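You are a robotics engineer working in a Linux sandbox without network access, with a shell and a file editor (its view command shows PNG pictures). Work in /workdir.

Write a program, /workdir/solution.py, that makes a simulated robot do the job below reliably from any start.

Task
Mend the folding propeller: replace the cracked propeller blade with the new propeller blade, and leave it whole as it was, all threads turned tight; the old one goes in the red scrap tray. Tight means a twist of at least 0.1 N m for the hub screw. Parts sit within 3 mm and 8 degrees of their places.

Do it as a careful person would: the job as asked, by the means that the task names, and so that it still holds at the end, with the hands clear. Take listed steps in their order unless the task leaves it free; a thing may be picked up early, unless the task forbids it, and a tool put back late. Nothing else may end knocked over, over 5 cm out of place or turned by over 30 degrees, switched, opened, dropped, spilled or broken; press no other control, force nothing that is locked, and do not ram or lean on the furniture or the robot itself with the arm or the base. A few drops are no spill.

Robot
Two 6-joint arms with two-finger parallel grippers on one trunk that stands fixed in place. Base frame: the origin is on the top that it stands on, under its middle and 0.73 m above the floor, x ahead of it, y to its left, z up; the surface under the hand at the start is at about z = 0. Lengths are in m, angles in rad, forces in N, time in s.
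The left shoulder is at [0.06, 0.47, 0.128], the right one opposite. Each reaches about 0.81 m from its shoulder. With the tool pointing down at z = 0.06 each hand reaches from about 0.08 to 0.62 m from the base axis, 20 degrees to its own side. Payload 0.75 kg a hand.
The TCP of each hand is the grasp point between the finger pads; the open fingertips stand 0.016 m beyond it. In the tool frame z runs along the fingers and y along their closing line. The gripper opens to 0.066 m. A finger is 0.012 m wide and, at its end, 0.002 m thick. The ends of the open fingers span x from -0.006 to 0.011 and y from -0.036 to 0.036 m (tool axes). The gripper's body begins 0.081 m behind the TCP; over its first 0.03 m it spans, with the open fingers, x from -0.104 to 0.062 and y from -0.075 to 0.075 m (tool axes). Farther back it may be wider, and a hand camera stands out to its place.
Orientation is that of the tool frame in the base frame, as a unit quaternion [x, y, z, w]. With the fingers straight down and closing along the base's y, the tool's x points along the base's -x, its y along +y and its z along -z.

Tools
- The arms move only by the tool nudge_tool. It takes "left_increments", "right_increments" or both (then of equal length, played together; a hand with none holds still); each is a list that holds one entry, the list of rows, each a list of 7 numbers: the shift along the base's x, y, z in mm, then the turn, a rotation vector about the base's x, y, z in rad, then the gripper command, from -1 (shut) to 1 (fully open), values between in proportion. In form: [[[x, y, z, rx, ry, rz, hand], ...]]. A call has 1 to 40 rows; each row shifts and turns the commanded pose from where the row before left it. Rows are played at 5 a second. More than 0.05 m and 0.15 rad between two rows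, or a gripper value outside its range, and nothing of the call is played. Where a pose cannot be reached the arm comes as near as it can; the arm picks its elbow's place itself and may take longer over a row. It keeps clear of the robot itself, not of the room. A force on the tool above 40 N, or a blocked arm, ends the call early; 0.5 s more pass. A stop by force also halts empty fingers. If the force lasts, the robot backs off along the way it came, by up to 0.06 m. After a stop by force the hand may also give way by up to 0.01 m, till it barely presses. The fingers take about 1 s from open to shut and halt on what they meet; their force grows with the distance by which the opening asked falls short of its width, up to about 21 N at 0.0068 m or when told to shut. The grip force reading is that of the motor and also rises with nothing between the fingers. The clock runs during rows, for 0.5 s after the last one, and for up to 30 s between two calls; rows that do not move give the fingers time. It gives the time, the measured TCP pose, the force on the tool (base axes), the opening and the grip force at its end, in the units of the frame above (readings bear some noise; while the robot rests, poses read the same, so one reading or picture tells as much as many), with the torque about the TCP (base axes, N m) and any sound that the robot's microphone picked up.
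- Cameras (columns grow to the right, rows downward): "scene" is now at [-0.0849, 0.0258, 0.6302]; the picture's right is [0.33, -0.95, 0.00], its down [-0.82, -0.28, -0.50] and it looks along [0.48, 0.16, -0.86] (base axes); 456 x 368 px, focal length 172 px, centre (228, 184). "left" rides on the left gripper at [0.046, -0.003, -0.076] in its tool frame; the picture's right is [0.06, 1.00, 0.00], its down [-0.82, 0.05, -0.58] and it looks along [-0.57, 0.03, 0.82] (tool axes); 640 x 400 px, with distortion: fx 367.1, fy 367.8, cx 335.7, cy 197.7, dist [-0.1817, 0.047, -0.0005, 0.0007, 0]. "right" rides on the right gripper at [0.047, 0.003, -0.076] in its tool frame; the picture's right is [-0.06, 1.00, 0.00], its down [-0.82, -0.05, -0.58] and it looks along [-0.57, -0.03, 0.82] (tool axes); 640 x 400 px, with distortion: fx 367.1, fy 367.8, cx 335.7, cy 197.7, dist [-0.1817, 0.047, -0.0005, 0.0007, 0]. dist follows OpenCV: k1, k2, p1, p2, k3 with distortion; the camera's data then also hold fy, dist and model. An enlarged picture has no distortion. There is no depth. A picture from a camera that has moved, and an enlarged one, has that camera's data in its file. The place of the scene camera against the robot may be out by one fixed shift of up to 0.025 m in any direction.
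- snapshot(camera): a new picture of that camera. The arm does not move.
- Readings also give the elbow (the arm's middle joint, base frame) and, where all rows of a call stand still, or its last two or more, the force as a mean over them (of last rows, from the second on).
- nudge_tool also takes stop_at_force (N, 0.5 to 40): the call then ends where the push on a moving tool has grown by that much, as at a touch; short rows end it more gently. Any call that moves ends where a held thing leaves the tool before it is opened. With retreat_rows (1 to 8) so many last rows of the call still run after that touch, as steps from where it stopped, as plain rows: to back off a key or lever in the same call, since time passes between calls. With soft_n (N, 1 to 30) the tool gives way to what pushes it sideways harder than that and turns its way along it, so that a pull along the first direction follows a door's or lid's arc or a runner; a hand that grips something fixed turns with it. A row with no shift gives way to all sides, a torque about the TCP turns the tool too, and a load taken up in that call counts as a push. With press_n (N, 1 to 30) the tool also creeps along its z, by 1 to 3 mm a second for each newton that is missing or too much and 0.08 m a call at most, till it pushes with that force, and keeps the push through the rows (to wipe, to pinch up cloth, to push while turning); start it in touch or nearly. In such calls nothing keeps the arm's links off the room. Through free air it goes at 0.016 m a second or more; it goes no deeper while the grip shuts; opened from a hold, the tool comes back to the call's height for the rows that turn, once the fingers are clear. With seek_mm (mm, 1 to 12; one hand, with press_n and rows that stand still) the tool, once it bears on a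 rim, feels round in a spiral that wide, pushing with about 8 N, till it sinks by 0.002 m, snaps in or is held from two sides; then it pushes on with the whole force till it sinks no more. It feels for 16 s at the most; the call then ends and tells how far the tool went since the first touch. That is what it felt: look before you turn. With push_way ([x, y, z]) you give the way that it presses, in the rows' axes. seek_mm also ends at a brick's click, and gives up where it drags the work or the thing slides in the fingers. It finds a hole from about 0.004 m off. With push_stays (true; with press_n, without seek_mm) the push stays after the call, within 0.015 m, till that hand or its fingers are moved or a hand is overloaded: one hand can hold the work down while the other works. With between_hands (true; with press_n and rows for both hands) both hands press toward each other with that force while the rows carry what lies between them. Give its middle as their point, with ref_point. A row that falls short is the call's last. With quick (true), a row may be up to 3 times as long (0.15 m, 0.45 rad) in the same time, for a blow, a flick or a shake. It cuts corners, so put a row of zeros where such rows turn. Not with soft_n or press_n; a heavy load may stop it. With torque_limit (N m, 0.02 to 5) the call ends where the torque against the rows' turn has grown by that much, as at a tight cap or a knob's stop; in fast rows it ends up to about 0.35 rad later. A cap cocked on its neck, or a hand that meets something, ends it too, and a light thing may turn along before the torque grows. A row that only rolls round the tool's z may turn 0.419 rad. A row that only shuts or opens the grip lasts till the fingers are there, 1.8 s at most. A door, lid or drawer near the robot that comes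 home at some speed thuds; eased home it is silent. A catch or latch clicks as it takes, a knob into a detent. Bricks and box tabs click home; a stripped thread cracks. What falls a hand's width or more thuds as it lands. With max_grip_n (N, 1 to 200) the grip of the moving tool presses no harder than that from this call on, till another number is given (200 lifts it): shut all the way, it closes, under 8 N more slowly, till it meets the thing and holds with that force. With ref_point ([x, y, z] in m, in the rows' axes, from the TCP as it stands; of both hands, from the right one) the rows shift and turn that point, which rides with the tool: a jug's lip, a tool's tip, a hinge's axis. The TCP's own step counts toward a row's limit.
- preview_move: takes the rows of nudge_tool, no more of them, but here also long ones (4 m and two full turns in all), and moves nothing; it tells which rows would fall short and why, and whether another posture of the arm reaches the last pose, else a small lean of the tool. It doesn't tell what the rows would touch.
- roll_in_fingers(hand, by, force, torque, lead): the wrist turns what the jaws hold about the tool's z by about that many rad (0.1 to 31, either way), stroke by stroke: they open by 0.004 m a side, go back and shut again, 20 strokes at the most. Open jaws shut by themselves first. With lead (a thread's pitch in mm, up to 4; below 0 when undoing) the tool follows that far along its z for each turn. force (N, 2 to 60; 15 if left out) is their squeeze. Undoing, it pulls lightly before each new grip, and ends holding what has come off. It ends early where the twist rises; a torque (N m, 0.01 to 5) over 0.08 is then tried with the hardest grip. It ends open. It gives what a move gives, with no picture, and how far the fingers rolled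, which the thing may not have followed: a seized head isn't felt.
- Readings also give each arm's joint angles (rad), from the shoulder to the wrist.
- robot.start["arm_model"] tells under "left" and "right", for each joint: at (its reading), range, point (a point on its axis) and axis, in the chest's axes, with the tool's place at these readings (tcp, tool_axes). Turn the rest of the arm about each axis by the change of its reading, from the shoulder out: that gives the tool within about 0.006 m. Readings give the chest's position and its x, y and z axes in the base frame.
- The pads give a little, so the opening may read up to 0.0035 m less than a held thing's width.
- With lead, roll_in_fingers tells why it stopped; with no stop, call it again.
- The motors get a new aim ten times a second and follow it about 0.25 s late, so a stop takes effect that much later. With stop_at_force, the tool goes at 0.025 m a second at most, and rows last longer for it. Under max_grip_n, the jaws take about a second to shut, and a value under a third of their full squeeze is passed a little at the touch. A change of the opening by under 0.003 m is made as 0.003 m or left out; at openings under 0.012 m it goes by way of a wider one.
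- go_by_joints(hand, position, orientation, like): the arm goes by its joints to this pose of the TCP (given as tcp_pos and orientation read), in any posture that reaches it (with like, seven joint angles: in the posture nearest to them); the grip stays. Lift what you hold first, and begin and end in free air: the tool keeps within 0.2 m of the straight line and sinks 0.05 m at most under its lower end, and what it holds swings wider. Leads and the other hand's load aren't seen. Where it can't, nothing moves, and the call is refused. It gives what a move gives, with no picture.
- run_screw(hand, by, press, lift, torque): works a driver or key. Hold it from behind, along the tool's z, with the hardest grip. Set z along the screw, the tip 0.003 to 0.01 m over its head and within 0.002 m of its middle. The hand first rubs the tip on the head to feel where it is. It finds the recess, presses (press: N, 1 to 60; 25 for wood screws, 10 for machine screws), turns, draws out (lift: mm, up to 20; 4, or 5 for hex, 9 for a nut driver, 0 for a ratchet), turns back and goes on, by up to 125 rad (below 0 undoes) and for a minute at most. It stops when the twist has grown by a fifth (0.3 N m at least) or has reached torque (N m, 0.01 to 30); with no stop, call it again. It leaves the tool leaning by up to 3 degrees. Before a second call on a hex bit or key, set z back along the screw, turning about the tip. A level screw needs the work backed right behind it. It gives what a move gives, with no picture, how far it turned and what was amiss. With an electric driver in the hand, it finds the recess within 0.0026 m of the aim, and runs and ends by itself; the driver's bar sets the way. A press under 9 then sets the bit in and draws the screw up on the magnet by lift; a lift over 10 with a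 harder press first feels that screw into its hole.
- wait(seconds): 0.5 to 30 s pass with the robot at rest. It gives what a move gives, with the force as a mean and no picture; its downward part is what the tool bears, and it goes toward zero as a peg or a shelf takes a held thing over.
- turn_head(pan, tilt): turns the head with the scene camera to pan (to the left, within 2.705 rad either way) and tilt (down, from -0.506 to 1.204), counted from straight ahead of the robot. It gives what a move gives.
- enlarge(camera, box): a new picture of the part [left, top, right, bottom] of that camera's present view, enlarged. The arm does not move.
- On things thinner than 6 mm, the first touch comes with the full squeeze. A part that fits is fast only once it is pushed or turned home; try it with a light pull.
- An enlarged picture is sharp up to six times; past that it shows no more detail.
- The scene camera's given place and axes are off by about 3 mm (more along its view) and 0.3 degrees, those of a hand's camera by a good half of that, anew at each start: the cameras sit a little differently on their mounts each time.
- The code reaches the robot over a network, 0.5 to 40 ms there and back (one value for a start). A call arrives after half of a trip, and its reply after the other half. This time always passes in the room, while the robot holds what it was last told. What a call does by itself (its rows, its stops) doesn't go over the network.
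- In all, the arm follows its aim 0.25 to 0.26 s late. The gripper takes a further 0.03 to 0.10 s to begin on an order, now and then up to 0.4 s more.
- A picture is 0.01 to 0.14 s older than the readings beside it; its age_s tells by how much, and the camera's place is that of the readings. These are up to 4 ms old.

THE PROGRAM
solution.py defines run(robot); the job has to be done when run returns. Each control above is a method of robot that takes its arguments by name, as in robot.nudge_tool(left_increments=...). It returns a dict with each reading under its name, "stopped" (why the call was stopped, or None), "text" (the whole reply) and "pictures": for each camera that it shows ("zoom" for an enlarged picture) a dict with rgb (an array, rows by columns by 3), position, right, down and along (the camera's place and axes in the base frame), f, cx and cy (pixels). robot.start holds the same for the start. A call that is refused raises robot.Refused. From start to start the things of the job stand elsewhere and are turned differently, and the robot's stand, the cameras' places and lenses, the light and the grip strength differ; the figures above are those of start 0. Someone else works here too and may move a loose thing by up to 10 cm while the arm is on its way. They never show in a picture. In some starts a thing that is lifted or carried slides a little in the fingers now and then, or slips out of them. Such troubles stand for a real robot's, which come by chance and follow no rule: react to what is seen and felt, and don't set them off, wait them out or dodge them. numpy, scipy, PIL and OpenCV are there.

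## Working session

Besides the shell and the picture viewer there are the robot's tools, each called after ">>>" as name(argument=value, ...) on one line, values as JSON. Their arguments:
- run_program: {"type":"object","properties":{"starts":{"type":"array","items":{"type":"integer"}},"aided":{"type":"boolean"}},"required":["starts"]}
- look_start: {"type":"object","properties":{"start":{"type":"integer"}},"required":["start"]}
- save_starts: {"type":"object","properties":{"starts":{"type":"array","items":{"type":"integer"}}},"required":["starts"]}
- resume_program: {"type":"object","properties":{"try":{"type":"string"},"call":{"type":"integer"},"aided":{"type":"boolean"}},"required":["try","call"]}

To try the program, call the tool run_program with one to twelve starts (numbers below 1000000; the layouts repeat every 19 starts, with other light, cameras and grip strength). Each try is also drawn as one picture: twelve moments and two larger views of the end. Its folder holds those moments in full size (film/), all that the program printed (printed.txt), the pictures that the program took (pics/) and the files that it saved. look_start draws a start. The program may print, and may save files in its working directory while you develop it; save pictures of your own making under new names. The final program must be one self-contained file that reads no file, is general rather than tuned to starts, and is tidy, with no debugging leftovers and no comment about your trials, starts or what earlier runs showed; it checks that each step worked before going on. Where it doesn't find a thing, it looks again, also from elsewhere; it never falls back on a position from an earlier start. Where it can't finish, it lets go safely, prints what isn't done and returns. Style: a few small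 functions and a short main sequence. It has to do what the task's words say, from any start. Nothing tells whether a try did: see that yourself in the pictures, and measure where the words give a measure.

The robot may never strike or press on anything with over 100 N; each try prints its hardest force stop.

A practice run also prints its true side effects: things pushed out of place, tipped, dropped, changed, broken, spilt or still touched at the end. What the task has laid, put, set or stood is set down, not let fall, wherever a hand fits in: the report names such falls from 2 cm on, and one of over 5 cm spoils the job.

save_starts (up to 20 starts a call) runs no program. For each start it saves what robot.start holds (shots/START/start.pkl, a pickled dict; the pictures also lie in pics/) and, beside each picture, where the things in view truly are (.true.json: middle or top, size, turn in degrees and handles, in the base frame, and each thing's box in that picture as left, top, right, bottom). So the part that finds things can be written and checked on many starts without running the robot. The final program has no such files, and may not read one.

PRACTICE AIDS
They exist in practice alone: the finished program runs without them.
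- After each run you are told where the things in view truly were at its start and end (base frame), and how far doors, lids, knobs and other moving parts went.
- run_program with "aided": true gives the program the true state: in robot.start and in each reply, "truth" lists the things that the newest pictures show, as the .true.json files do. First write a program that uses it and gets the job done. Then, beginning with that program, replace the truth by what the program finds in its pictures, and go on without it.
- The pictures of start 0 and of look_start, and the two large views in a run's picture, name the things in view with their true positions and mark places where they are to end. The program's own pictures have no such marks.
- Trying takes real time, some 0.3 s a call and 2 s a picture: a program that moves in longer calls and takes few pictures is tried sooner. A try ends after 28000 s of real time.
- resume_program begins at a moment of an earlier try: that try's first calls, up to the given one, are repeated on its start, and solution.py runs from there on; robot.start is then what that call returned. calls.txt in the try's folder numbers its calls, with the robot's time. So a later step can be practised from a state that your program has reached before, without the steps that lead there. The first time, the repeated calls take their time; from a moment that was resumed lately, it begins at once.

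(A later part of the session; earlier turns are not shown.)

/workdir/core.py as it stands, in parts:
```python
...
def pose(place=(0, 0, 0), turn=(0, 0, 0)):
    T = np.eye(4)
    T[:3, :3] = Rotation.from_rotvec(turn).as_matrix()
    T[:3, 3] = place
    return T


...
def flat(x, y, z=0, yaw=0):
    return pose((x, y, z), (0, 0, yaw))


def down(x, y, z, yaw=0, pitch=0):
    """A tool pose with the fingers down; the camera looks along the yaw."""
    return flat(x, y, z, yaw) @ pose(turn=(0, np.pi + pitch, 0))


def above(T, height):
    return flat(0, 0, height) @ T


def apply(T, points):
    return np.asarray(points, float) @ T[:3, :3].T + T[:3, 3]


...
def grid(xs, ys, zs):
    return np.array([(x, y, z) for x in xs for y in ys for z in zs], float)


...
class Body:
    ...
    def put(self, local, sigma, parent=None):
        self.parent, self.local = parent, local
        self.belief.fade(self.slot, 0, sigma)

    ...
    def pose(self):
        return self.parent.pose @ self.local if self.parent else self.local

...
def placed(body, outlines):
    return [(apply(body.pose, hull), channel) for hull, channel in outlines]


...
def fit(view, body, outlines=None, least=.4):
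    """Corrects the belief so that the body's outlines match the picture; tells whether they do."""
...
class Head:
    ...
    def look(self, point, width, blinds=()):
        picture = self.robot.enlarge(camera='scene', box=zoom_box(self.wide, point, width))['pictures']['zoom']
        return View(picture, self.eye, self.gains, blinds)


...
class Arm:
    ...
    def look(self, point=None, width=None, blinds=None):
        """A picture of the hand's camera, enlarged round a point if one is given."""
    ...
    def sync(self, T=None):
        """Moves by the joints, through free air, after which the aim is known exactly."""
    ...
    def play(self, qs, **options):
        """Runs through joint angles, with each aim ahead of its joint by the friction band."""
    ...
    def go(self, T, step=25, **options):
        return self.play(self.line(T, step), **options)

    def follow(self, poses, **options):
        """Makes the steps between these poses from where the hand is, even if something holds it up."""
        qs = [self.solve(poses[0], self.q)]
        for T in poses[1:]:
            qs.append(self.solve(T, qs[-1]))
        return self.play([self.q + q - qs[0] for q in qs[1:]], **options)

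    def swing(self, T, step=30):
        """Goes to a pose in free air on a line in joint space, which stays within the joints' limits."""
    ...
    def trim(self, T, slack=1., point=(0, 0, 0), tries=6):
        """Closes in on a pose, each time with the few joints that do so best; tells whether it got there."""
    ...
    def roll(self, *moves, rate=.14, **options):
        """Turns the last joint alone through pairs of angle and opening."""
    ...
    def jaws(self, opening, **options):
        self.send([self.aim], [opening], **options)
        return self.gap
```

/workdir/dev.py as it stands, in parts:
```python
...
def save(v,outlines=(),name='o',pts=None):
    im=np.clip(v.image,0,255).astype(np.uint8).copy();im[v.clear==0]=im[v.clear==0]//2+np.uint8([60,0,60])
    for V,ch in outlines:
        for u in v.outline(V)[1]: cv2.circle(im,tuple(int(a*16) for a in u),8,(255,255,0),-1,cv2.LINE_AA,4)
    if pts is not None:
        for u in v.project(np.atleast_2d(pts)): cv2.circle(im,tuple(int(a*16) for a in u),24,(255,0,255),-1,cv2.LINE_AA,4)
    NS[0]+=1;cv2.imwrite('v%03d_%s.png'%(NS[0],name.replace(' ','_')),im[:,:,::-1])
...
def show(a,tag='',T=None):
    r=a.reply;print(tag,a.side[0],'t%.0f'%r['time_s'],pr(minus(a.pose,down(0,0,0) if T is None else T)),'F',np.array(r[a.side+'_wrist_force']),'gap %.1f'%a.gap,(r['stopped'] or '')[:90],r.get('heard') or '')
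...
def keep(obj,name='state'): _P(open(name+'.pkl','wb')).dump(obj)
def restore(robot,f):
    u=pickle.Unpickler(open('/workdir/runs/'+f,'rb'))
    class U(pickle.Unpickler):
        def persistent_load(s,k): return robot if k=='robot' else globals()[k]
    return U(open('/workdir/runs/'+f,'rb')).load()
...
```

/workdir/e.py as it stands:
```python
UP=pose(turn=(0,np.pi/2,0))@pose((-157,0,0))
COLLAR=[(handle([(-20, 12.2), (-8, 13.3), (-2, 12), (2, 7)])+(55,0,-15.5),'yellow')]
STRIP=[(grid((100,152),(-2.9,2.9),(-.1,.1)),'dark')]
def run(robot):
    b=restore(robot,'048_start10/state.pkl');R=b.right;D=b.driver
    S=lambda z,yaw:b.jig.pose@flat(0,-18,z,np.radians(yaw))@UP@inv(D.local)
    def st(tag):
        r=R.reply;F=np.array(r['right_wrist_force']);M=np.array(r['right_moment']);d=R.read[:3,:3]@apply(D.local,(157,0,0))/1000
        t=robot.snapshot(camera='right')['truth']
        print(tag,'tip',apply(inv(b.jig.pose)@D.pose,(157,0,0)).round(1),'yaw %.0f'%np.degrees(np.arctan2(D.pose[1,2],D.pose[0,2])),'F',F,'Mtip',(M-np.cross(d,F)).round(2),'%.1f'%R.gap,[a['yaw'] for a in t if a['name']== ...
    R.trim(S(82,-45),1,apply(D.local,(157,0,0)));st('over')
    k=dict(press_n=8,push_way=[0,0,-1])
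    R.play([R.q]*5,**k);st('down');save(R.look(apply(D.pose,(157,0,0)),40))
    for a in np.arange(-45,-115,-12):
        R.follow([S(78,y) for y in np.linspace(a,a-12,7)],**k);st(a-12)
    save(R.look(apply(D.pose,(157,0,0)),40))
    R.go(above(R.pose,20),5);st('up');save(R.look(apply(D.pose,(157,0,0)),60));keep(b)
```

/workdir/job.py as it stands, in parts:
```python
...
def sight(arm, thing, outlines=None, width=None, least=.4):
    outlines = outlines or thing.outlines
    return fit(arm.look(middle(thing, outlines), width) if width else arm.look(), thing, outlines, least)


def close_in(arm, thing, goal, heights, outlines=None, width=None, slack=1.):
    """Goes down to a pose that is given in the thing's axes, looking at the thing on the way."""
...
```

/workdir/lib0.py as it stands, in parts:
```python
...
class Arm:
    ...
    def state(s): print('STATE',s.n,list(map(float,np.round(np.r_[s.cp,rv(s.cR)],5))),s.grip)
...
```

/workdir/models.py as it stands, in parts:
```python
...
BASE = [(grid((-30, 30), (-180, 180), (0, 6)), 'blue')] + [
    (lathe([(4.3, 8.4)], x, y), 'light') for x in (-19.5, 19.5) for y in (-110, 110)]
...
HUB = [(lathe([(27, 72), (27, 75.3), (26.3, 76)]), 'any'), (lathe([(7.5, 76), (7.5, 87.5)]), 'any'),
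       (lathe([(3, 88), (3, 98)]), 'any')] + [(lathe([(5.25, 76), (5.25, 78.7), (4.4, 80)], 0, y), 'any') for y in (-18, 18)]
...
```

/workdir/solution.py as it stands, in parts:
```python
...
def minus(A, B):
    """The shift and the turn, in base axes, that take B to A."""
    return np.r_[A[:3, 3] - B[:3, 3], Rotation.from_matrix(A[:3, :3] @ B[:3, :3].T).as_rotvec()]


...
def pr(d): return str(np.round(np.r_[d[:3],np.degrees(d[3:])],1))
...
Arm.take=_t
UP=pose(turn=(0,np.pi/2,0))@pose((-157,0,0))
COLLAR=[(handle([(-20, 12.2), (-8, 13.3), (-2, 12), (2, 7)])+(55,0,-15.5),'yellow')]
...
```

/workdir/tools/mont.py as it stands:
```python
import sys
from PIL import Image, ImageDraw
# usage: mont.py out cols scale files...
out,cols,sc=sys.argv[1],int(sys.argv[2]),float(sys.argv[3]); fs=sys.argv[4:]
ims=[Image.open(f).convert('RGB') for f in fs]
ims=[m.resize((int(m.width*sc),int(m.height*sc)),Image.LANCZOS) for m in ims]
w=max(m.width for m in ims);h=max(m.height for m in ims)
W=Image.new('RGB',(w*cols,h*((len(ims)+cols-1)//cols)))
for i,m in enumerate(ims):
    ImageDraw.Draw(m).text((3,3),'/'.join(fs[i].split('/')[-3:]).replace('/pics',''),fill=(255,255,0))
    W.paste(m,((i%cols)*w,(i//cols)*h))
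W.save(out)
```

View /tmp/m.png

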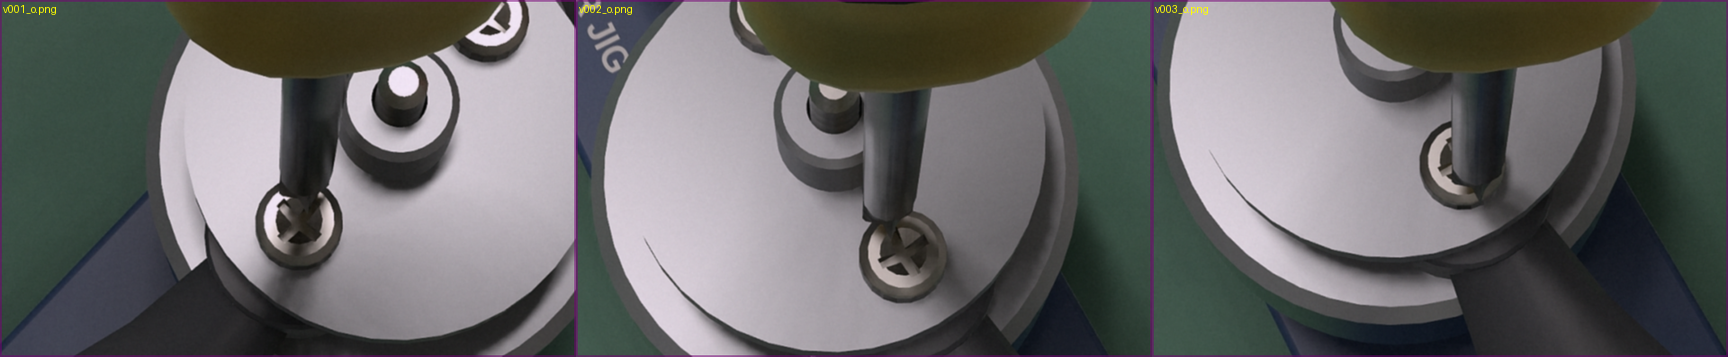

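```bash
cd /workdir && python3 - <<'E'
s=open('e.py').read()
s=s[:s.index('def run')]+'''def run(robot):
    b=restore(robot,'048_start10/state.pkl');R=b.right;D=b.driver;L=b.left
    S=lambda z,yaw,x=0:b.jig.pose@flat(x,-18,z,np.radians(yaw))@UP@inv(D.local)
    R.go(S(95,-45));R.go(S(95,-45,-12));P=apply(D.pose,(157,0,0))
    v=R.look(P,25);save(v,placed(D,STRIP),pts=P)
    v=b.head.look(P,60);save(v,placed(D,STRIP),pts=P)
    L.swing(down(P[0]-60,P[1]+130,150,-1.2,-.5));v=L.look();save(v,pts=P);v=L.look(P,60);save(v,pts=P)
'''
open('e.py','w').write(s)
E
./mk
```

```text
(no output)
```

>>> resume_program(try="048_start10", call=169)

```text
start 10: the program ran to its end; ended at 139 s after 7 calls; force stops 0; side effects: pr driver is still touched; picture: runs/050_start10/film.png
truly, at the start (base frame, m): propeller blade middle [0.305, -0.004, 0.067], turned 90.0 degrees; propeller blade middle [0.228, 0.184, 0.005], turned 71.0 degrees; hub plate middle [0.305, -0.1, 0.08], turned -90.0 degrees; spinner cap middle [0.305, -0.1, 0.094], turned -90.0 degrees; cracked propeller blade middle [0.305, -0.196, 0.067], turned -90.0 degrees; scrap top [0.42, 0.12, 0.004], turned -90.0 degrees; red scrap tray middle [0.42, 0.12, 0.011], turned -90.0 degrees; screw block middle [0.4, -0.156, 0.004], turned -108.0 degrees; cross screwdriver middle [0.143, -0.237, 0.015], turned 109.0 degrees; propeller leaflet middle [0.583, -0.066, 0.133], turned -89.0 degrees; camera lens middle [0.41, 0.355, 0.015], turned -90.0 degrees; lens cap middle [0.225, 0.355, 0.006], turned -90.0 degrees; gimbal yoke middle [0.57, -0.43, 0.033], turned -92.0 degrees
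truly, at the end (base frame, m): propeller blade middle [0.305, -0.004, 0.067], turned 90.0 degrees; propeller blade middle [0.228, 0.184, 0.005], turned 71.0 degrees; hub plate middle [0.305, -0.1, 0.08], turned -90.0 degrees; hub screw middle [0.305, -0.082, 0.073], turned -90.0 degrees; hub screw middle [0.305, -0.118, 0.073], turned -90.0 degrees; spinner cap middle [0.293, -0.369, 0.018], turned -89.0 degrees; cracked propeller blade middle [0.305, -0.196, 0.067], turned -90.0 degrees; cross screwdriver middle [0.295, -0.12, 0.197], turned -33.0 degrees; red scrap tray middle [0.42, 0.12, 0.011], turned -90.0 degrees; screw block middle [0.4, -0.156, 0.004], turned -108.0 degrees; propeller leaflet middle [0.583, -0.066, 0.133], turned -89.0 degrees; lens cap middle [0.225, 0.355, 0.006], turned -90.0 degrees; camera lens middle [0.41, 0.355, 0.015], turned -90.0 degrees; large silver thumb nut middle [0.225, 0.43, 0.007], turned -90.0 degrees
```

```bash
cd /workdir/runs/050_start10 && python3 ../../tools/mont.py /tmp/m.png 2 1 v00*.png
```

```text
(no output)
```

View /tmp/m.png

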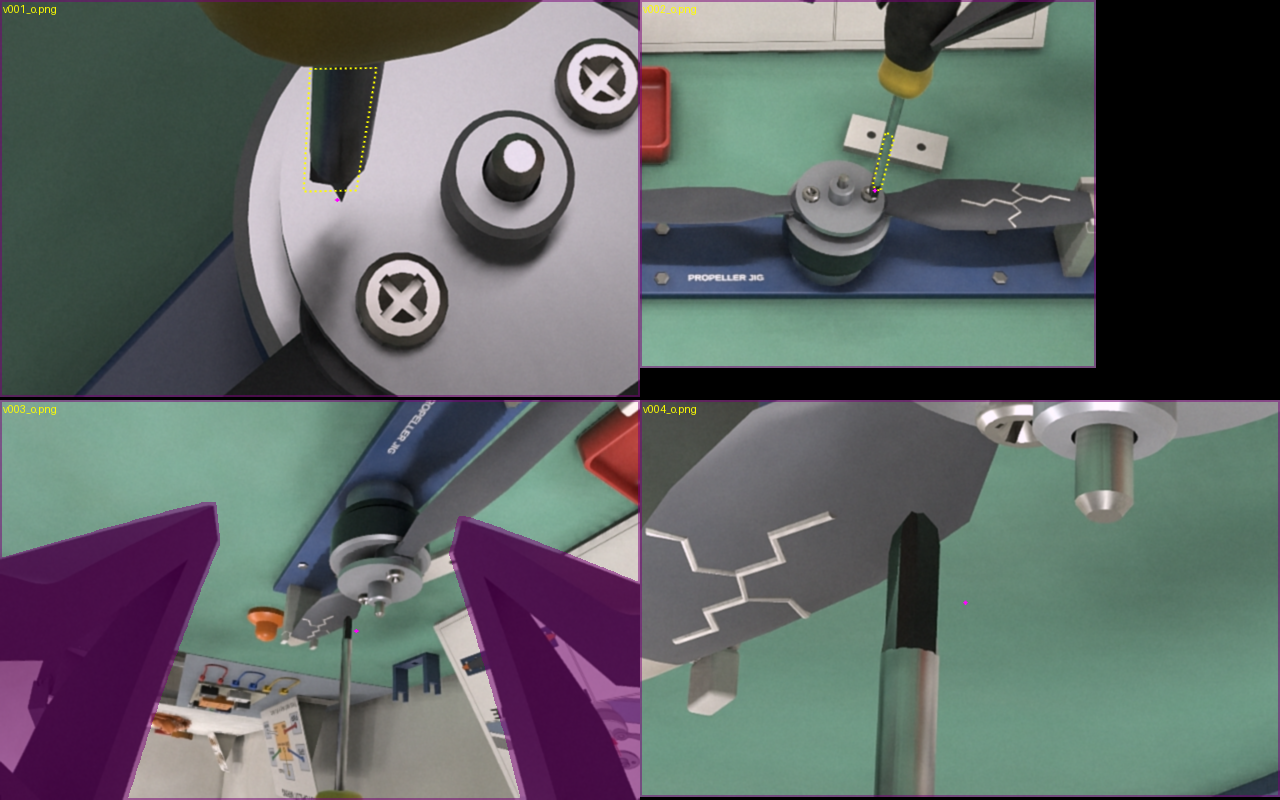

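```bash
cd /workdir; python3 - <<'E'
s=open('e.py').read()
s=s.replace("STRIP=[(grid((100,152),(-2.9,2.9),(-.1,.1)),'dark')]","STRIP=[(np.vstack([grid([110],(-3,3),(-.1,.1)),grid([153.5],(-2.75,2.75),(-.1,.1))]),'dark')]")
s=s[:s.index('def run')]+'''def st(robot,b,tag):
    R=b.right;D=b.driver;r=R.reply;F=np.array(r['right_wrist_force'])
    t=robot.snapshot(camera='right')['truth']
    print(tag,'tip',apply(inv(b.jig.pose)@D.pose,(157,0,0)).round(1),'yaw %.0f'%np.degrees(np.arctan2(D.pose[1,2],D.pose[0,2])),'F',F,'lag',((R.aim-R.q)*1e3).round(0),'%.1f'%R.gap,[a['yaw'] for a in t if a['name']=='hub screw'],[(a['centre'],a['tilt']) for a in t if 'driver' in a['name']])
def run(robot):
    b=restore(robot,'048_start10/state.pkl');R=b.right;D=b.driver
    S=lambda z,yaw,x=0:b.jig.pose@flat(x,-18,z,np.radians(yaw))@UP@inv(D.local)
    P=lambda:apply(D.pose,(157,0,0))
    R.go(S(95,-45));R.sync();R.go(S(92,-45,-10));D.put(D.local,(2,.7,1,0,.01,.01),R);v=R.look(P(),25);fit(v,D,STRIP,.2);fit(v,b.jig,HUB[1:],.2)
    R.go(S(86,-45));tip=apply(D.local,(157,0,0))
    for z in (84,81,79,77.5,76):
        R.trim(S(z,-45),.7,tip,tries=4 if z>80 else 1);v=R.look(P(),25);LOUD[0]=0;fit(v,b.jig,HUB[1:],.2);save(v,placed(D,STRIP),pts=P());st(robot,b,z)
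    keep(b)
'''
open('e.py','w').write(s)
E
./mk
```

```text
(no output)
```

>>> resume_program(try="048_start10", call=169, aided=true)

```text
start 10: the program ran to its end; ended at 146 s after 26 calls; force stops 0; side effects: pr driver is still touched; picture: runs/051_start10/film.png
truly, at the start (base frame, m): propeller blade middle [0.305, -0.004, 0.067], turned 90.0 degrees; propeller blade middle [0.228, 0.184, 0.005], turned 71.0 degrees; hub plate middle [0.305, -0.1, 0.08], turned -90.0 degrees; spinner cap middle [0.305, -0.1, 0.094], turned -90.0 degrees; cracked propeller blade middle [0.305, -0.196, 0.067], turned -90.0 degrees; scrap top [0.42, 0.12, 0.004], turned -90.0 degrees; red scrap tray middle [0.42, 0.12, 0.011], turned -90.0 degrees; screw block middle [0.4, -0.156, 0.004], turned -108.0 degrees; cross screwdriver middle [0.143, -0.237, 0.015], turned 109.0 degrees; propeller leaflet middle [0.583, -0.066, 0.133], turned -89.0 degrees; camera lens middle [0.41, 0.355, 0.015], turned -90.0 degrees; lens cap middle [0.225, 0.355, 0.006], turned -90.0 degrees; gimbal yoke middle [0.57, -0.43, 0.033], turned -92.0 degrees
truly, at the end (base frame, m): propeller blade middle [0.305, -0.004, 0.067], turned 90.0 degrees; propeller blade middle [0.228, 0.184, 0.005], turned 71.0 degrees; hub plate middle [0.305, -0.1, 0.08], turned -90.0 degrees; hub screw middle [0.305, -0.082, 0.073], turned -90.0 degrees; hub screw middle [0.305, -0.118, 0.073], turned -90.0 degrees; spinner cap middle [0.293, -0.369, 0.018], turned -89.0 degrees; cracked propeller blade middle [0.305, -0.196, 0.067], turned -90.0 degrees; scrap top [0.42, 0.12, 0.004], turned -90.0 degrees; cross screwdriver middle [0.31, -0.119, 0.181], turned -56.0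 degrees; lens cap middle [0.225, 0.355, 0.006], turned -90.0 degrees; camera lens middle [0.41, 0.355, 0.015], turned -90.0 degrees; large silver thumb nut middle [0.225, 0.43, 0.007], turned -90.0 degrees; screw block middle [0.4, -0.156, 0.004], turned -108.0 degrees; survey camera middle [0.41, 0.465, 0.022], turned -90.0 degrees; pan motor middle [0.225, 0.505, 0.01], turned -90.0 degrees; propeller leaflet middle [0.583, -0.066, 0.133], turned -89.0 degrees
  fit1 screwdriver True 30 62 rel [ 0.1 -0.4 -0.1  0.3  0.2 -0.1] at [ 301.4 -120.1  238.7   34.6   85.4  -35.9]
  fit2 jig True 153 219 rel [ 0.2 -0.3 -0.1  0.   0.  -0. ] at [ 312.5 -102.4    0.3   -0.1   -0.1   -0. ]
84 tip [ -1.  -18.   83.7] yaw -45 F [-7.4 -4.1 -3.2] lag [ -2.  -3. -22.   7.   6.   3.] 32.1 [-90.0, -90.0] [([0.308, -0.12, 0.186], 87)]
81 tip [ -0.6 -18.5  79.8] yaw -45 F [-6.2 -4.2 -1.8] lag [  2.  -3. -20.   8.   5.   6.] 32.1 [-90.0, -90.0] [([0.309, -0.12, 0.182], 87)]
79 tip [ -0.6 -18.   79.7] yaw -45 F [-8.  -4.7 -2.3] lag [  1.  -3. -20.   9.   5.  -2.] 32.1 [-90.0, -90.0] [([0.309, -0.119, 0.182], 87)]
77.5 tip [  0.3 -18.   78.9] yaw -45 F [-7.9 -4.9 -1. ] lag [ -3.  -1. -17.   9.   5.  -5.] 32.0 [-90.0, -90.0] [([0.31, -0.119, 0.181], 87)]
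76 tip [  0.2 -18.   78.7] yaw -45 F [-2.4 -1.2  3.6] lag [ -3.   6. -17.   9.   5.  -8.] 32.0 [-90.0, -90.0] [([0.31, -0.119, 0.181], 87)]
```

```bash
cd /workdir/runs/051_start10 && python3 ../../tools/mont.py /tmp/m.png 3 .85 v001*.png v00[3-7]*.png; tail -1 calls.txt
```

```text
195 146.2 s snapshot
```

View /tmp/m.png

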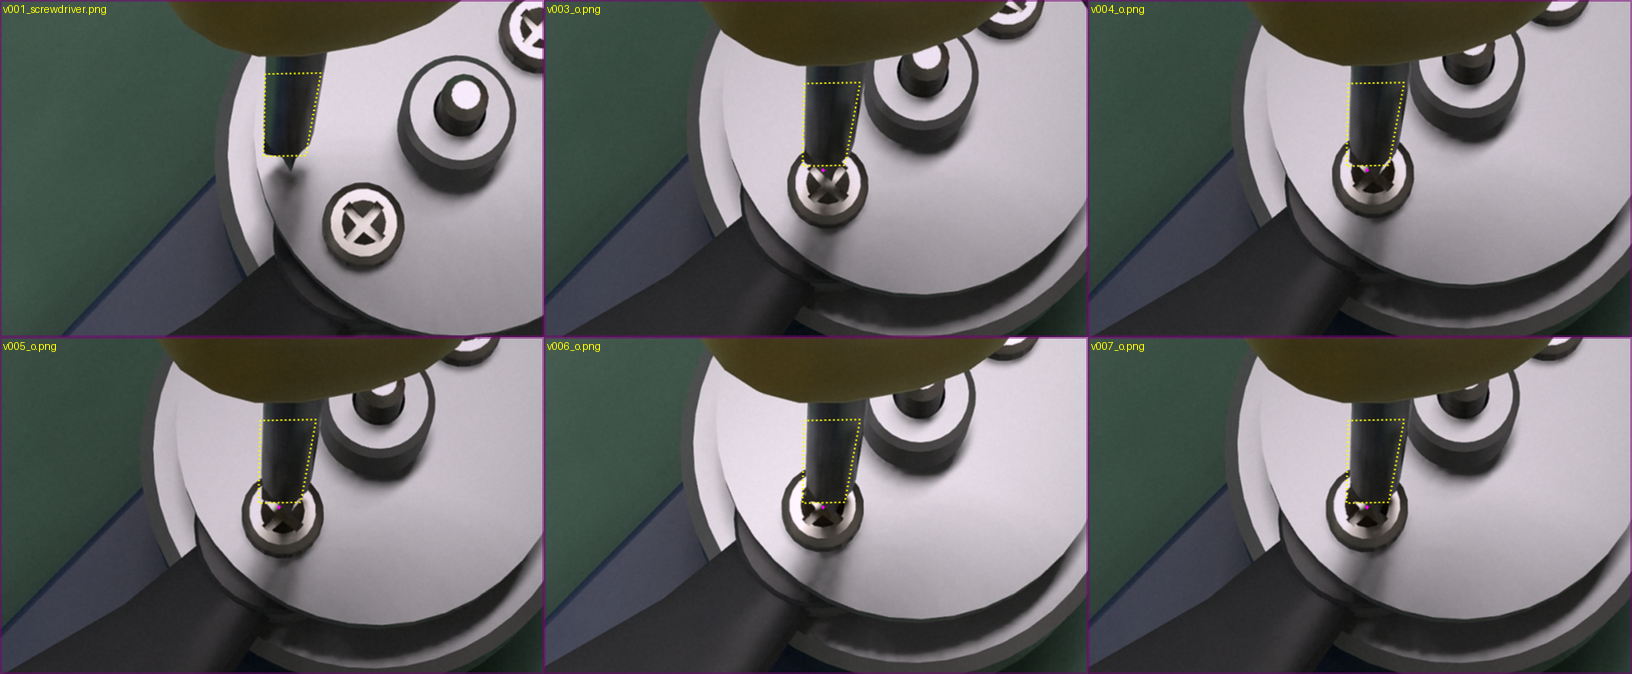

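```bash
cd /workdir && python3 - <<'E'
s=open('e.py').read()
s=s[:s.index('def run')]+'''def run(robot):
    b=restore(robot,'051_start10/state.pkl');R=b.right;D=b.driver
    S=lambda z,yaw,x=0:b.jig.pose@flat(x,-18,z,np.radians(yaw))@UP@inv(D.local)
    P=lambda:apply(D.pose,(157,0,0))
    k=dict(press_n=8,push_way=[0,0,-1])
    R.play([R.q]*5,**k);st(robot,b,'down');save(R.look(P(),40))
    for a in np.arange(-45,-115,-12):
        R.follow([S(78,y) for y in np.linspace(a,a-12,7)],**k);st(robot,b,a-12)
        if a in(-69,-105): save(R.look(P(),40))
    keep(b)
'''
open('e.py','w').write(s)
E
./mk
```

```text
(no output)
```

>>> resume_program(try="051_start10", call=195, aided=true)

```text
start 10: the program ran to its end; ended at 159 s after 17 calls; force stops 0; side effects: pr driver is still touched; picture: runs/052_start10/film.png
truly, at the start (base frame, m): propeller blade middle [0.305, -0.004, 0.067], turned 90.0 degrees; propeller blade middle [0.228, 0.184, 0.005], turned 71.0 degrees; hub plate middle [0.305, -0.1, 0.08], turned -90.0 degrees; spinner cap middle [0.305, -0.1, 0.094], turned -90.0 degrees; cracked propeller blade middle [0.305, -0.196, 0.067], turned -90.0 degrees; scrap top [0.42, 0.12, 0.004], turned -90.0 degrees; red scrap tray middle [0.42, 0.12, 0.011], turned -90.0 degrees; screw block middle [0.4, -0.156, 0.004], turned -108.0 degrees; cross screwdriver middle [0.143, -0.237, 0.015], turned 109.0 degrees; propeller leaflet middle [0.583, -0.066, 0.133], turned -89.0 degrees; camera lens middle [0.41, 0.355, 0.015], turned -90.0 degrees; lens cap middle [0.225, 0.355, 0.006], turned -90.0 degrees; gimbal yoke middle [0.57, -0.43, 0.033], turned -92.0 degrees
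truly, at the end (base frame, m): propeller blade middle [0.305, -0.004, 0.067], turned 90.0 degrees; propeller blade middle [0.228, 0.184, 0.005], turned 71.0 degrees; hub plate middle [0.305, -0.1, 0.08], turned -90.0 degrees; hub screw middle [0.305, -0.082, 0.073], turned -90.0 degrees; hub screw middle [0.305, -0.118, 0.073], turned -105.0 degrees; spinner cap middle [0.293, -0.369, 0.018], turned -89.0 degrees; cracked propeller blade middle [0.305, -0.196, 0.067], turned -90.0 degrees; scrap top [0.42, 0.12, 0.004], turned -90.0 degrees; cross screwdriver middle [0.303, -0.12, 0.179], turned -106.0 degrees; lens cap middle [0.225, 0.355, 0.006], turned -90.0 degrees; camera lens middle [0.41, 0.355, 0.015], turned -90.0 degrees; large silver thumb nut middle [0.225, 0.43, 0.007], turned -90.0 degrees; screw block middle [0.4, -0.156, 0.004], turned -108.0 degrees; survey camera middle [0.41, 0.465, 0.022], turned -90.0 degrees; pan motor middle [0.225, 0.505, 0.01], turned -90.0 degrees; propeller leaflet middle [0.583, -0.066, 0.133], turned -89.0 degrees
down tip [ -0.2 -17.3  78.6] yaw -45 F [ 1.3 -1.4 12.9] lag [  2.   0. -16.  -1.   3. -12.] 32.0 [-90.0, -90.0] [([0.31, -0.12, 0.18], 87)]
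-57 tip [ -1.3 -12.6  79. ] yaw -57 F [ 6.4  3.3 10.6] lag [ -0. -12. -20. -12.   8.  11.] 31.9 [-90.0, -90.0] [([0.308, -0.12, 0.18], 86)]
-69 tip [-1.1 -9.6 79.4] yaw -69 F [ 6.9  3.1 11.1] lag [  1. -13. -21. -19.  11.  23.] 31.9 [-90.0, -90.0] [([0.307, -0.12, 0.18], 86)]
-81 tip [-0.5 -6.9 79.6] yaw -81 F [ 6.4  1.6 10.7] lag [  6. -18. -25. -43.   4.  49.] 31.9 [-90.0, -90.0] [([0.306, -0.12, 0.18], 86)]
-93 tip [ 1.9 -6.1 79.2] yaw -93 F [ 6.4  3.2 10. ] lag [  2. -17. -29. -63.  14.  74.] 31.9 [-89.0] [([0.305, -0.12, 0.179], 86)]
-105 tip [ 3.3 -5.4 78.5] yaw -104 F [ 4.2  1.7 10.5] lag [   2.  -16.  -36. -117.   26.  134.] 31.9 [-93.0] [([0.304, -0.12, 0.179], 86)]
-117 tip [ 5.4 -7.1 76.5] yaw -117 F [ 5.6  1.2 10.8] lag [  -1.  -16.  -40. -168.   63.  191.] 31.7 [-90.0, -105.0] [([0.303, -0.12, 0.179], 86)]
```

```bash
cd /workdir/runs/052_start10 && python3 ../../tools/mont.py /tmp/m.png 3 .7 v00*.png; tail -1 calls.txt
```

```text
212 158.8 s enlarge
```

View /tmp/m.png

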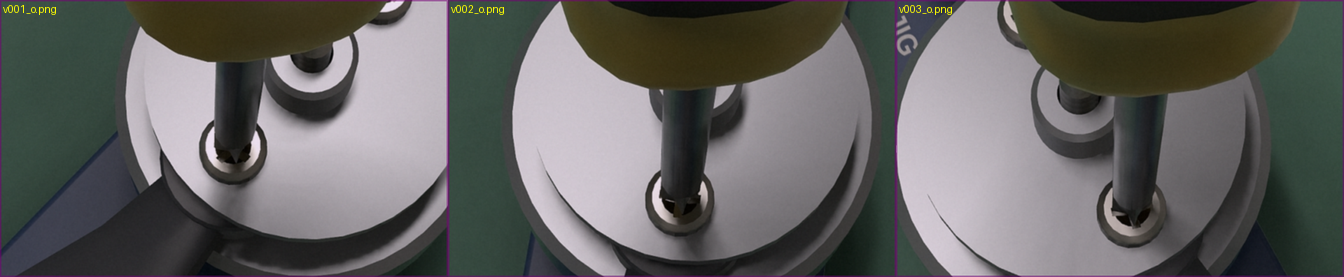

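```bash
cd /workdir; cat > e.py <<'E'
def run(robot):
    b=restore(robot,'044_start10/state.pkl');R=b.right;J=b.jig
    R.swing(J.pose@down(0,-20,150,np.pi/2));R.opening=18;sight(R,J,HUB+BASE,least=.2);R.sync()
    G=down(0,-19.5,93,np.pi/2+.4)
    LOUD[0]=0;print(close_in(R,J,above(G,3),(25,6),HUB,70,.8));LOUD[0]=1;sight(R,J,HUB,70)
    R.go(J.pose@above(G,-1),3);show(R,'at',J.pose@G);R.jaws(0);show(R,'shut',J.pose@G);print(R.reply['right_gripper_force']);keep(b)
    def ya(): return [a['yaw'] for a in robot.snapshot(camera='right')['truth'] if a['name']=='hub screw']
    for d,n in ((-.03,5),(.03,30)):
        for i in range(n):
            R.roll((d,0),(0,0));print('J6 %.0f lag %.1f Mz %.2f gap %.1f z %.1f'%(np.degrees(R.q[5]),(R.aim[5]-R.q[5])*1e3,np.array(R.reply['right_moment'])@R.read[:3,2],R.gap,R.pose[2,3]),ya())
    sight(R,J,HUB,70)
E
./mk
```

```text
(no output)
```

>>> resume_program(try="044_start10", call=127, aided=true)

```text
start 10: the program ran to its end; ended at 149 s after 88 calls; force stops 0; side effects: pr screw1 is still touched; picture: runs/053_start10/film.png
truly, at the start (base frame, m): propeller blade middle [0.305, -0.004, 0.067], turned 90.0 degrees; propeller blade middle [0.228, 0.184, 0.005], turned 71.0 degrees; hub plate middle [0.305, -0.1, 0.08], turned -90.0 degrees; spinner cap middle [0.305, -0.1, 0.094], turned -90.0 degrees; cracked propeller blade middle [0.305, -0.196, 0.067], turned -90.0 degrees; scrap top [0.42, 0.12, 0.004], turned -90.0 degrees; red scrap tray middle [0.42, 0.12, 0.011], turned -90.0 degrees; screw block middle [0.4, -0.156, 0.004], turned -108.0 degrees; cross screwdriver middle [0.143, -0.237, 0.015], turned 109.0 degrees; propeller leaflet middle [0.583, -0.066, 0.133], turned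 -89.0 degrees; camera lens middle [0.41, 0.355, 0.015], turned -90.0 degrees; lens cap middle [0.225, 0.355, 0.006], turned -90.0 degrees; gimbal yoke middle [0.57, -0.43, 0.033], turned -92.0 degrees
truly, at the end (base frame, m): propeller blade middle [0.305, -0.004, 0.067], turned 90.0 degrees; propeller blade middle [0.228, 0.184, 0.005], turned 71.0 degrees; hub plate middle [0.305, -0.1, 0.08], turned -90.0 degrees; hub screw middle [0.305, -0.082, 0.073], turned -90.0 degrees; hub screw middle [0.305, -0.118, 0.073], turned -107.0 degrees; spinner cap middle [0.293, -0.369, 0.018], turned -89.0 degrees; cracked propeller blade middle [0.305, -0.196, 0.067], turned -90.0 degrees; scrap top [0.42, 0.12, 0.004], turned -90.0 degrees; screw block middle [0.4, -0.156, 0.004], turned -108.0 degrees; cross screwdriver middle [0.14, -0.233, 0.015], turned 99.0 degrees; lens cap middle [0.225, 0.355, 0.006], turned -90.0 degrees; camera lens middle [0.41, 0.355, 0.015], turned -90.0 degrees; large silver thumb nut middle [0.225, 0.43, 0.007], turned -90.0 degrees; survey camera middle [0.41, 0.465, 0.022], turned -90.0 degrees; propeller leaflet middle [0.583, -0.066, 0.133], turned -89.0 degrees; red scrap tray middle [0.42, 0.12, 0.011], turned -90.0 degrees
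  fit1 jig True 172 307 rel [0.4 0.1 0.4 0.  0.3 0.1] at [ 313.3 -102.2    0.3   -0.1   -0.1    0. ]
False
  fit2 jig True 134 216 rel [ 0.2 -0.3 -0.   0.   0.   0.1] at [ 313.3 -102.2    0.3   -0.1   -0.1    0. ]
at r t113 [ 1.  -0.7  0.2  0.4 -0.3  0.1] F [-7.  -8.7 -0.2] gap 18.5  
shut r t114 [ 0.9 -0.3  0.3  0.7 -0.1  0.1] F [-5.7 -7.9  3.1] gap 9.0  
33.0
J6 -58 lag -5.4 Mz 0.12 gap 9.0 z 93.5 [-90.0, -89.0]
J6 -60 lag -5.6 Mz 0.09 gap 9.0 z 93.5 [-90.0, -88.0]
J6 -61 lag -4.1 Mz 0.07 gap 9.0 z 93.4 [-90.0, -86.0]
J6 -63 lag -13.6 Mz 0.11 gap 9.0 z 93.4 [-90.0, -85.0]
J6 -65 lag -10.3 Mz -0.02 gap 9.0 z 93.4 [-90.0, -83.0]
J6 -63 lag -1.0 Mz 0.00 gap 9.0 z 93.4 [-90.0, -84.0]
J6 -62 lag 5.7 Mz -0.09 gap 9.0 z 93.4 [-90.0, -85.0]
J6 -61 lag 13.1 Mz -0.12 gap 9.0 z 93.4 [-90.0, -87.0]
J6 -58 lag 0.8 Mz -0.04 gap 9.0 z 93.4 [-90.0, -89.0]
J6 -57 lag 12.7 Mz -0.12 gap 9.0 z 93.4 [-90.0, -90.0]
J6 -55 lag 11.0 Mz -0.01 gap 9.0 z 93.4 [-90.0, -92.0]
J6 -54 lag 7.9 Mz -0.06 gap 9.0 z 93.3 [-90.0, -94.0]
J6 -52 lag 9.7 Mz -0.05 gap 9.0 z 93.3 [-90.0, -95.0]
J6 -50 lag 9.4 Mz -0.04 gap 9.0 z 93.3 [-90.0, -96.0]
J6 -49 lag 10.0 Mz -0.11 gap 9.0 z 93.3 [-90.0, -98.0]
J6 -47 lag 14.1 Mz -0.07 gap 9.0 z 93.3 [-90.0, -99.0]
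J6 -45 lag 11.2 Mz -0.09 gap 9.0 z 93.3 [-90.0, -100.0]
J6 -44 lag 19.4 Mz -0.19 gap 9.0 z 93.3 [-90.0, -101.0]
J6 -42 lag 16.5 Mz -0.11 gap 9.0 z 93.2 [-90.0, -102.0]
J6 -40 lag 15.2 Mz -0.08 gap 9.0 z 93.2 [-90.0, -103.0]
J6 -38 lag 14.6 Mz -0.14 gap 9.0 z 93.2 [-90.0, -103.0]
J6 -37 lag 13.3 Mz -0.12 gap 9.1 z 93.2 [-90.0, -104.0]
J6 -35 lag 21.5 Mz -0.13 gap 9.1 z 93.2 [-90.0, -104.0]
J6 -33 lag 12.0 Mz -0.11 gap 9.1 z 93.2 [-90.0, -105.0]
J6 -32 lag 14.1 Mz -0.13 gap 9.1 z 93.2 [-90.0, -105.0]
J6 -30 lag 10.8 Mz -0.06 gap 9.1 z 93.2 [-90.0, -105.0]
J6 -28 lag 14.9 Mz -0.12 gap 9.2 z 93.1 [-90.0, -105.0]
J6 -26 lag 8.8 Mz -0.05 gap 9.1 z 93.2 [-90.0, -106.0]
J6 -25 lag 14.7 Mz -0.06 gap 9.1 z 93.2 [-90.0, -106.0]
J6 -23 lag 11.7 Mz -0.06 gap 9.1 z 93.2 [-90.0, -106.0]
J6 -21 lag 10.7 Mz -0.05 gap 9.5 z 93.2 [-90.0, -106.0]
J6 -19 lag 6.3 Mz -0.05 gap 9.5 z 93.2 [-90.0, -106.0]
J6 -18 lag 13.5 Mz -0.08 gap 9.5 z 93.1 [-90.0, -106.0]
J6 -16 lag 17.6 Mz -0.10 gap 9.5 z 93.2 [-90.0, -106.0]
J6 -14 lag 11.6 Mz -0.13 gap 9.5 z 93.2 [-90.0, -107.0]
  fit3 jig True 87 133 rel [-0.9 -0.2 -0.1  0.  -0.1  0. ] at [ 313.2 -102.2    0.3   -0.1   -0.1    0. ]
```

```bash
cd /workdir && cat > e.py <<'E'
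def run(robot):
    b=restore(robot,'053_start10/state.pkl');R=b.right;J=b.jig
    R.jaws(18);G=down(0,-19.5,91,np.pi/2+.5)
    R.go(J.pose@above(G,2));R.go(J.pose@above(G,-3),3);show(R,'at',J.pose@G)
    def ya(): return [int(a['yaw']) for a in robot.snapshot(camera='right')['truth'] if a['name']=='hub screw'][-1]
    def stroke(d,n):
        R.jaws(0);L=[];Y=[];M=[];g=R.gap
        for i in range(n):
            R.roll((d,0));L.append(int(round((R.aim[5]-R.q[5])*1e3)));M.append(np.array(R.reply['right_moment'])@R.read[:3,2])
            if i%3==2: Y.append(ya())
        print('gap %.1f z %.1f'%(g,R.pose[2,3]),L,'M %.2f'%np.mean(M[2:]),Y);R.jaws(18)
    for k in range(4):
        stroke(.08,12);R.roll((-.96,18))
    R.roll((.96,18))
    for k in range(3):
        stroke(-.08,12);R.roll((.96,18))
    L=[]
    for d in [-.08]*6+[.08]*6: R.roll((d,18));L.append(int(round((R.aim[5]-R.q[5])*1e3)))
    print('free',L);keep(b)
E
./mk; grep -n "" runs/053_start10/calls.txt | sed -n '138,147p' | tr '\n' '|'
```

```text
138:138 109.7 s nudge_tool|139:139 110.5 s nudge_tool|140:140 111.2 s nudge_tool|141:141 112.0 s nudge_tool|142:142 112.0 s enlarge|143:143 113.1 s nudge_tool|144:144 114.0 s nudge_tool|145:145 115.0 s nudge_tool|146:146 115.0 s snapshot|147:147 116.0 s nudge_tool|
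```

>>> resume_program(try="053_start10", call=144, aided=true)

```text
start 10: the program ran to its end; ended at 220 s after 149 calls; force stops 0; side effects: pr clamp is still touched; pr screw1 is still touched; picture: runs/054_start10/film.png
truly, at the start (base frame, m): propeller blade middle [0.305, -0.004, 0.067], turned 90.0 degrees; propeller blade middle [0.228, 0.184, 0.005], turned 71.0 degrees; hub plate middle [0.305, -0.1, 0.08], turned -90.0 degrees; spinner cap middle [0.305, -0.1, 0.094], turned -90.0 degrees; cracked propeller blade middle [0.305, -0.196, 0.067], turned -90.0 degrees; scrap top [0.42, 0.12, 0.004], turned -90.0 degrees; red scrap tray middle [0.42, 0.12, 0.011], turned -90.0 degrees; screw block middle [0.4, -0.156, 0.004], turned -108.0 degrees; cross screwdriver middle [0.143, -0.237, 0.015], turned 109.0 degrees; propeller leaflet middle [0.583, -0.066, 0.133], turned -89.0 degrees; camera lens middle [0.41, 0.355, 0.015], turned -90.0 degrees; lens cap middle [0.225, 0.355, 0.006], turned -90.0 degrees; gimbal yoke middle [0.57, -0.43, 0.033], turned -92.0 degrees
truly, at the end (base frame, m): propeller blade middle [0.305, -0.004, 0.067], turned 90.0 degrees; propeller blade middle [0.228, 0.184, 0.005], turned 71.0 degrees; hub plate middle [0.305, -0.1, 0.08], turned -90.0 degrees; hub screw middle [0.305, -0.118, 0.073], turned -89.0 degrees; spinner cap middle [0.293, -0.369, 0.018], turned -89.0 degrees; cracked propeller blade middle [0.305, -0.196, 0.067], turned -90.0 degrees; scrap top [0.42, 0.12, 0.004], turned -90.0 degrees; screw block middle [0.4, -0.156, 0.004], turned -108.0 degrees; cross screwdriver middle [0.14, -0.233, 0.015], turned 99.0 degrees; lens cap middle [0.225, 0.355, 0.006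], turned -90.0 degrees; camera lens middle [0.41, 0.355, 0.015], turned -90.0 degrees; large silver thumb nut middle [0.225, 0.43, 0.007], turned -90.0 degrees; survey camera middle [0.41, 0.465, 0.022], turned -90.0 degrees; propeller leaflet middle [0.583, -0.066, 0.133], turned -89.0 degrees; pan motor middle [0.225, 0.505, 0.01], turned -90.0 degrees; red scrap tray middle [0.42, 0.12, 0.011], turned -90.0 degrees
at r t117 [-0.1  0.6  0.2  0.4 -0.1  0.2] F [0.7 0.6 9.3] gap 18.3  
gap 9.5 z 91.3 [14, 12, 10, 14, 15, 16, 17, 14, 14, 20, 16, 17] M -0.09 [-103, -115, -127, -137]
gap 9.5 z 91.4 [15, 16, 12, 20, 16, 18, 15, 21, 13, 15, 27, 16] M -0.13 [-146, -158, -167, -173]
gap 9.4 z 91.2 [20, 14, 19, 22, 17, 17, 15, 17, 14, 10, 7, 18] M -0.14 [-177, 177, 173, 171]
gap 9.5 z 91.3 [11, 11, 14, 17, 15, 14, 14, 17, 21, 22, 15, 20] M -0.15 [169, 167, 162, 158]
gap 9.6 z 91.1 [-16, -14, -22, -11, -12, -25, -19, -15, -26, -16, -19, -18] M 0.10 [163, 167, 172, -178]
gap 9.5 z 91.3 [-18, -14, -15, -16, -16, -19, -18, -12, -16, -17, -13, -11] M 0.12 [-174, -167, -153, -140]
gap 9.4 z 91.3 [-18, -19, -17, -16, -21, -11, -15, -19, -10, -16, -12, -9] M 0.06 [-127, -113, -99, -85]
free [4, -6, 0, -4, -8, -8, 16, 12, 18, 16, 18, 21]
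```

```bash
cd /workdir; cp e.py e_fing.py; cp runs/052_start10/solution.py /tmp/s.py; python3 - <<'E'
s=open('/tmp/s.py').read()
s=s[s.index('UP=pose(turn=(0,np.pi/2,0))'):]
s=s[:s.index('def run')]+'''def run(robot):
    b=restore(robot,'051_start10/state.pkl');R=b.right;D=b.driver
    P=lambda:apply(D.pose,(157,0,0))
    H=lambda p,yaw:b.jig.pose@down(0,-18,78+157,np.radians(yaw),p)@pose((0,0,-6))
    print(pr(minus(R.pose,H(1.07,-45))))
    k=dict(press_n=6,push_way=[0,0,-1])
    R.play([R.q]*3,**k)
    R.follow([H(p,-45) for p in np.linspace(1.07,0,25)],**k);show(R,'piv',H(0,-45));st(robot,b,'piv');print(R.q)
    save(R.look(b.jig.pose[:3,3]+(0,-18,80),40));save(R.look())
    keep(b)
'''
open('e.py','w').write(s)
E
./mk
```

```text
(no output)
```

>>> resume_program(try="051_start10", call=195, aided=true)

```text
start 10: the program ran to its end; ended at 153 s after 5 calls; force stops 0; side effects: pr driver is still touched; picture: runs/055_start10/film.png
truly, at the start (base frame, m): propeller blade middle [0.305, -0.004, 0.067], turned 90.0 degrees; propeller blade middle [0.228, 0.184, 0.005], turned 71.0 degrees; hub plate middle [0.305, -0.1, 0.08], turned -90.0 degrees; spinner cap middle [0.305, -0.1, 0.094], turned -90.0 degrees; cracked propeller blade middle [0.305, -0.196, 0.067], turned -90.0 degrees; scrap top [0.42, 0.12, 0.004], turned -90.0 degrees; red scrap tray middle [0.42, 0.12, 0.011], turned -90.0 degrees; screw block middle [0.4, -0.156, 0.004], turned -108.0 degrees; cross screwdriver middle [0.143, -0.237, 0.015], turned 109.0 degrees; propeller leaflet middle [0.583, -0.066, 0.133], turned -89.0 degrees; camera lens middle [0.41, 0.355, 0.015], turned -90.0 degrees; lens cap middle [0.225, 0.355, 0.006], turned -90.0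 degrees; gimbal yoke middle [0.57, -0.43, 0.033], turned -92.0 degrees
truly, at the end (base frame, m): propeller blade middle [0.305, -0.004, 0.067], turned 90.0 degrees; propeller blade middle [0.228, 0.184, 0.005], turned 71.0 degrees; hub plate middle [0.305, -0.1, 0.08], turned -90.0 degrees; hub screw middle [0.305, -0.082, 0.073], turned -90.0 degrees; hub screw middle [0.305, -0.118, 0.073], turned -90.0 degrees; spinner cap middle [0.293, -0.369, 0.018], turned -89.0 degrees; cracked propeller blade middle [0.305, -0.196, 0.067], turned -90.0 degrees; scrap top [0.42, 0.12, 0.004], turned -90.0 degrees; cross screwdriver middle [0.304, -0.115, 0.18], turned -41.0 degrees; lens cap middle [0.225, 0.355, 0.006], turned -90.0 degrees; camera lens middle [0.41, 0.355, 0.015], turned -90.0 degrees; large silver thumb nut middle [0.225, 0.43, 0.007], turned -90.0 degrees; screw block middle [0.4, -0.156, 0.004], turned -108.0 degrees; survey camera middle [0.41, 0.465, 0.022], turned -90.0 degrees; pan motor middle [0.225, 0.505, 0.01], turned -90.0 degrees; propeller leaflet middle [0.583, -0.066, 0.133], turned -89.0 degrees
[ 2.1  0.4  0.4  2.2 -5.   0.5]
piv r t153 [-9.5  8.7 -6.4  3.7 -1.8  5.5] F [-11.   -9.9  11.2] gap 32.0  
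piv tip [  85.9 -100.3  144.7] yaw -46 F [-11.   -9.9  11.2] lag [-19.  31. -95. -27.  78.  -6.] 32.0 [-90.0, -90.0] [([0.304, -0.115, 0.18], 83)]
[0.969 0.192 1.297 0.044 1.591 1.702]
```

```bash
cd /workdir/runs/055_start10 && python3 ../../tools/mont.py /tmp/m.png 2 .8 v00*.png; tail -1 calls.txt
```

```text
200 152.9 s snapshot
```

View /tmp/m.png

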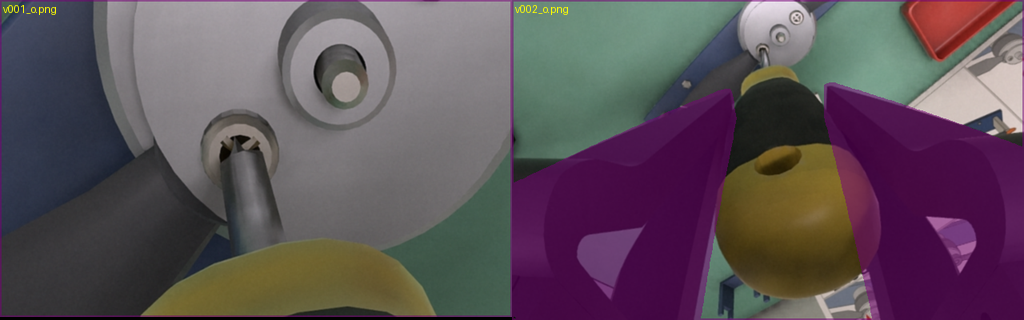

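```bash
cd /workdir && python3 - <<'E'
s=open('e.py').read()
s=s[:s.index('def run')]+'''def run(robot):
    b=restore(robot,'055_start10/state.pkl');R=b.right;D=b.driver
    P=b.jig.pose[:3,3]+(0,-18,80)
    def H(yaw): T=b.jig.pose@down(0,-18,0,yaw);T[2,3]=R.pose[2,3];return T
    for i in range(3):
        LOUD[0]=0;fit(R.look(P,50),b.jig,HUB[1:],.2);T=H(np.radians(-45));show(R,'pre',T);R.follow([R.pose,T])
    show(R,'pre',T);save(R.look(P,40))
    def ya():
        t=robot.snapshot(camera='right')['truth'];return [int(a['yaw']) for a in t if a['name']=='hub screw'][-1],[(a['centre'],a['tilt']) for a in t if 'driver' in a['name']]
    R.aim=R.q;j=R.q[5]
    print(R.q[5])
    for k in range(7):
        M=[];F=[]
        for i in range(3):
            R.roll((.06,0));M.append(np.array(R.reply['right_moment'])@R.read[:3,2])
        print('J6 %.0f lag %.0f'%(np.degrees(R.q[5]-j),(R.aim[5]-R.q[5])*1e3),np.round(M,2),'Fz',R.reply['right_wrist_force'][2],'z %.1f gap %.1f'%(R.pose[2,3],R.gap),*ya())
    save(R.look(P,40));save(R.look());keep(b)
'''
open('e.py','w').write(s)
E
./mk
```

```text
(no output)
```

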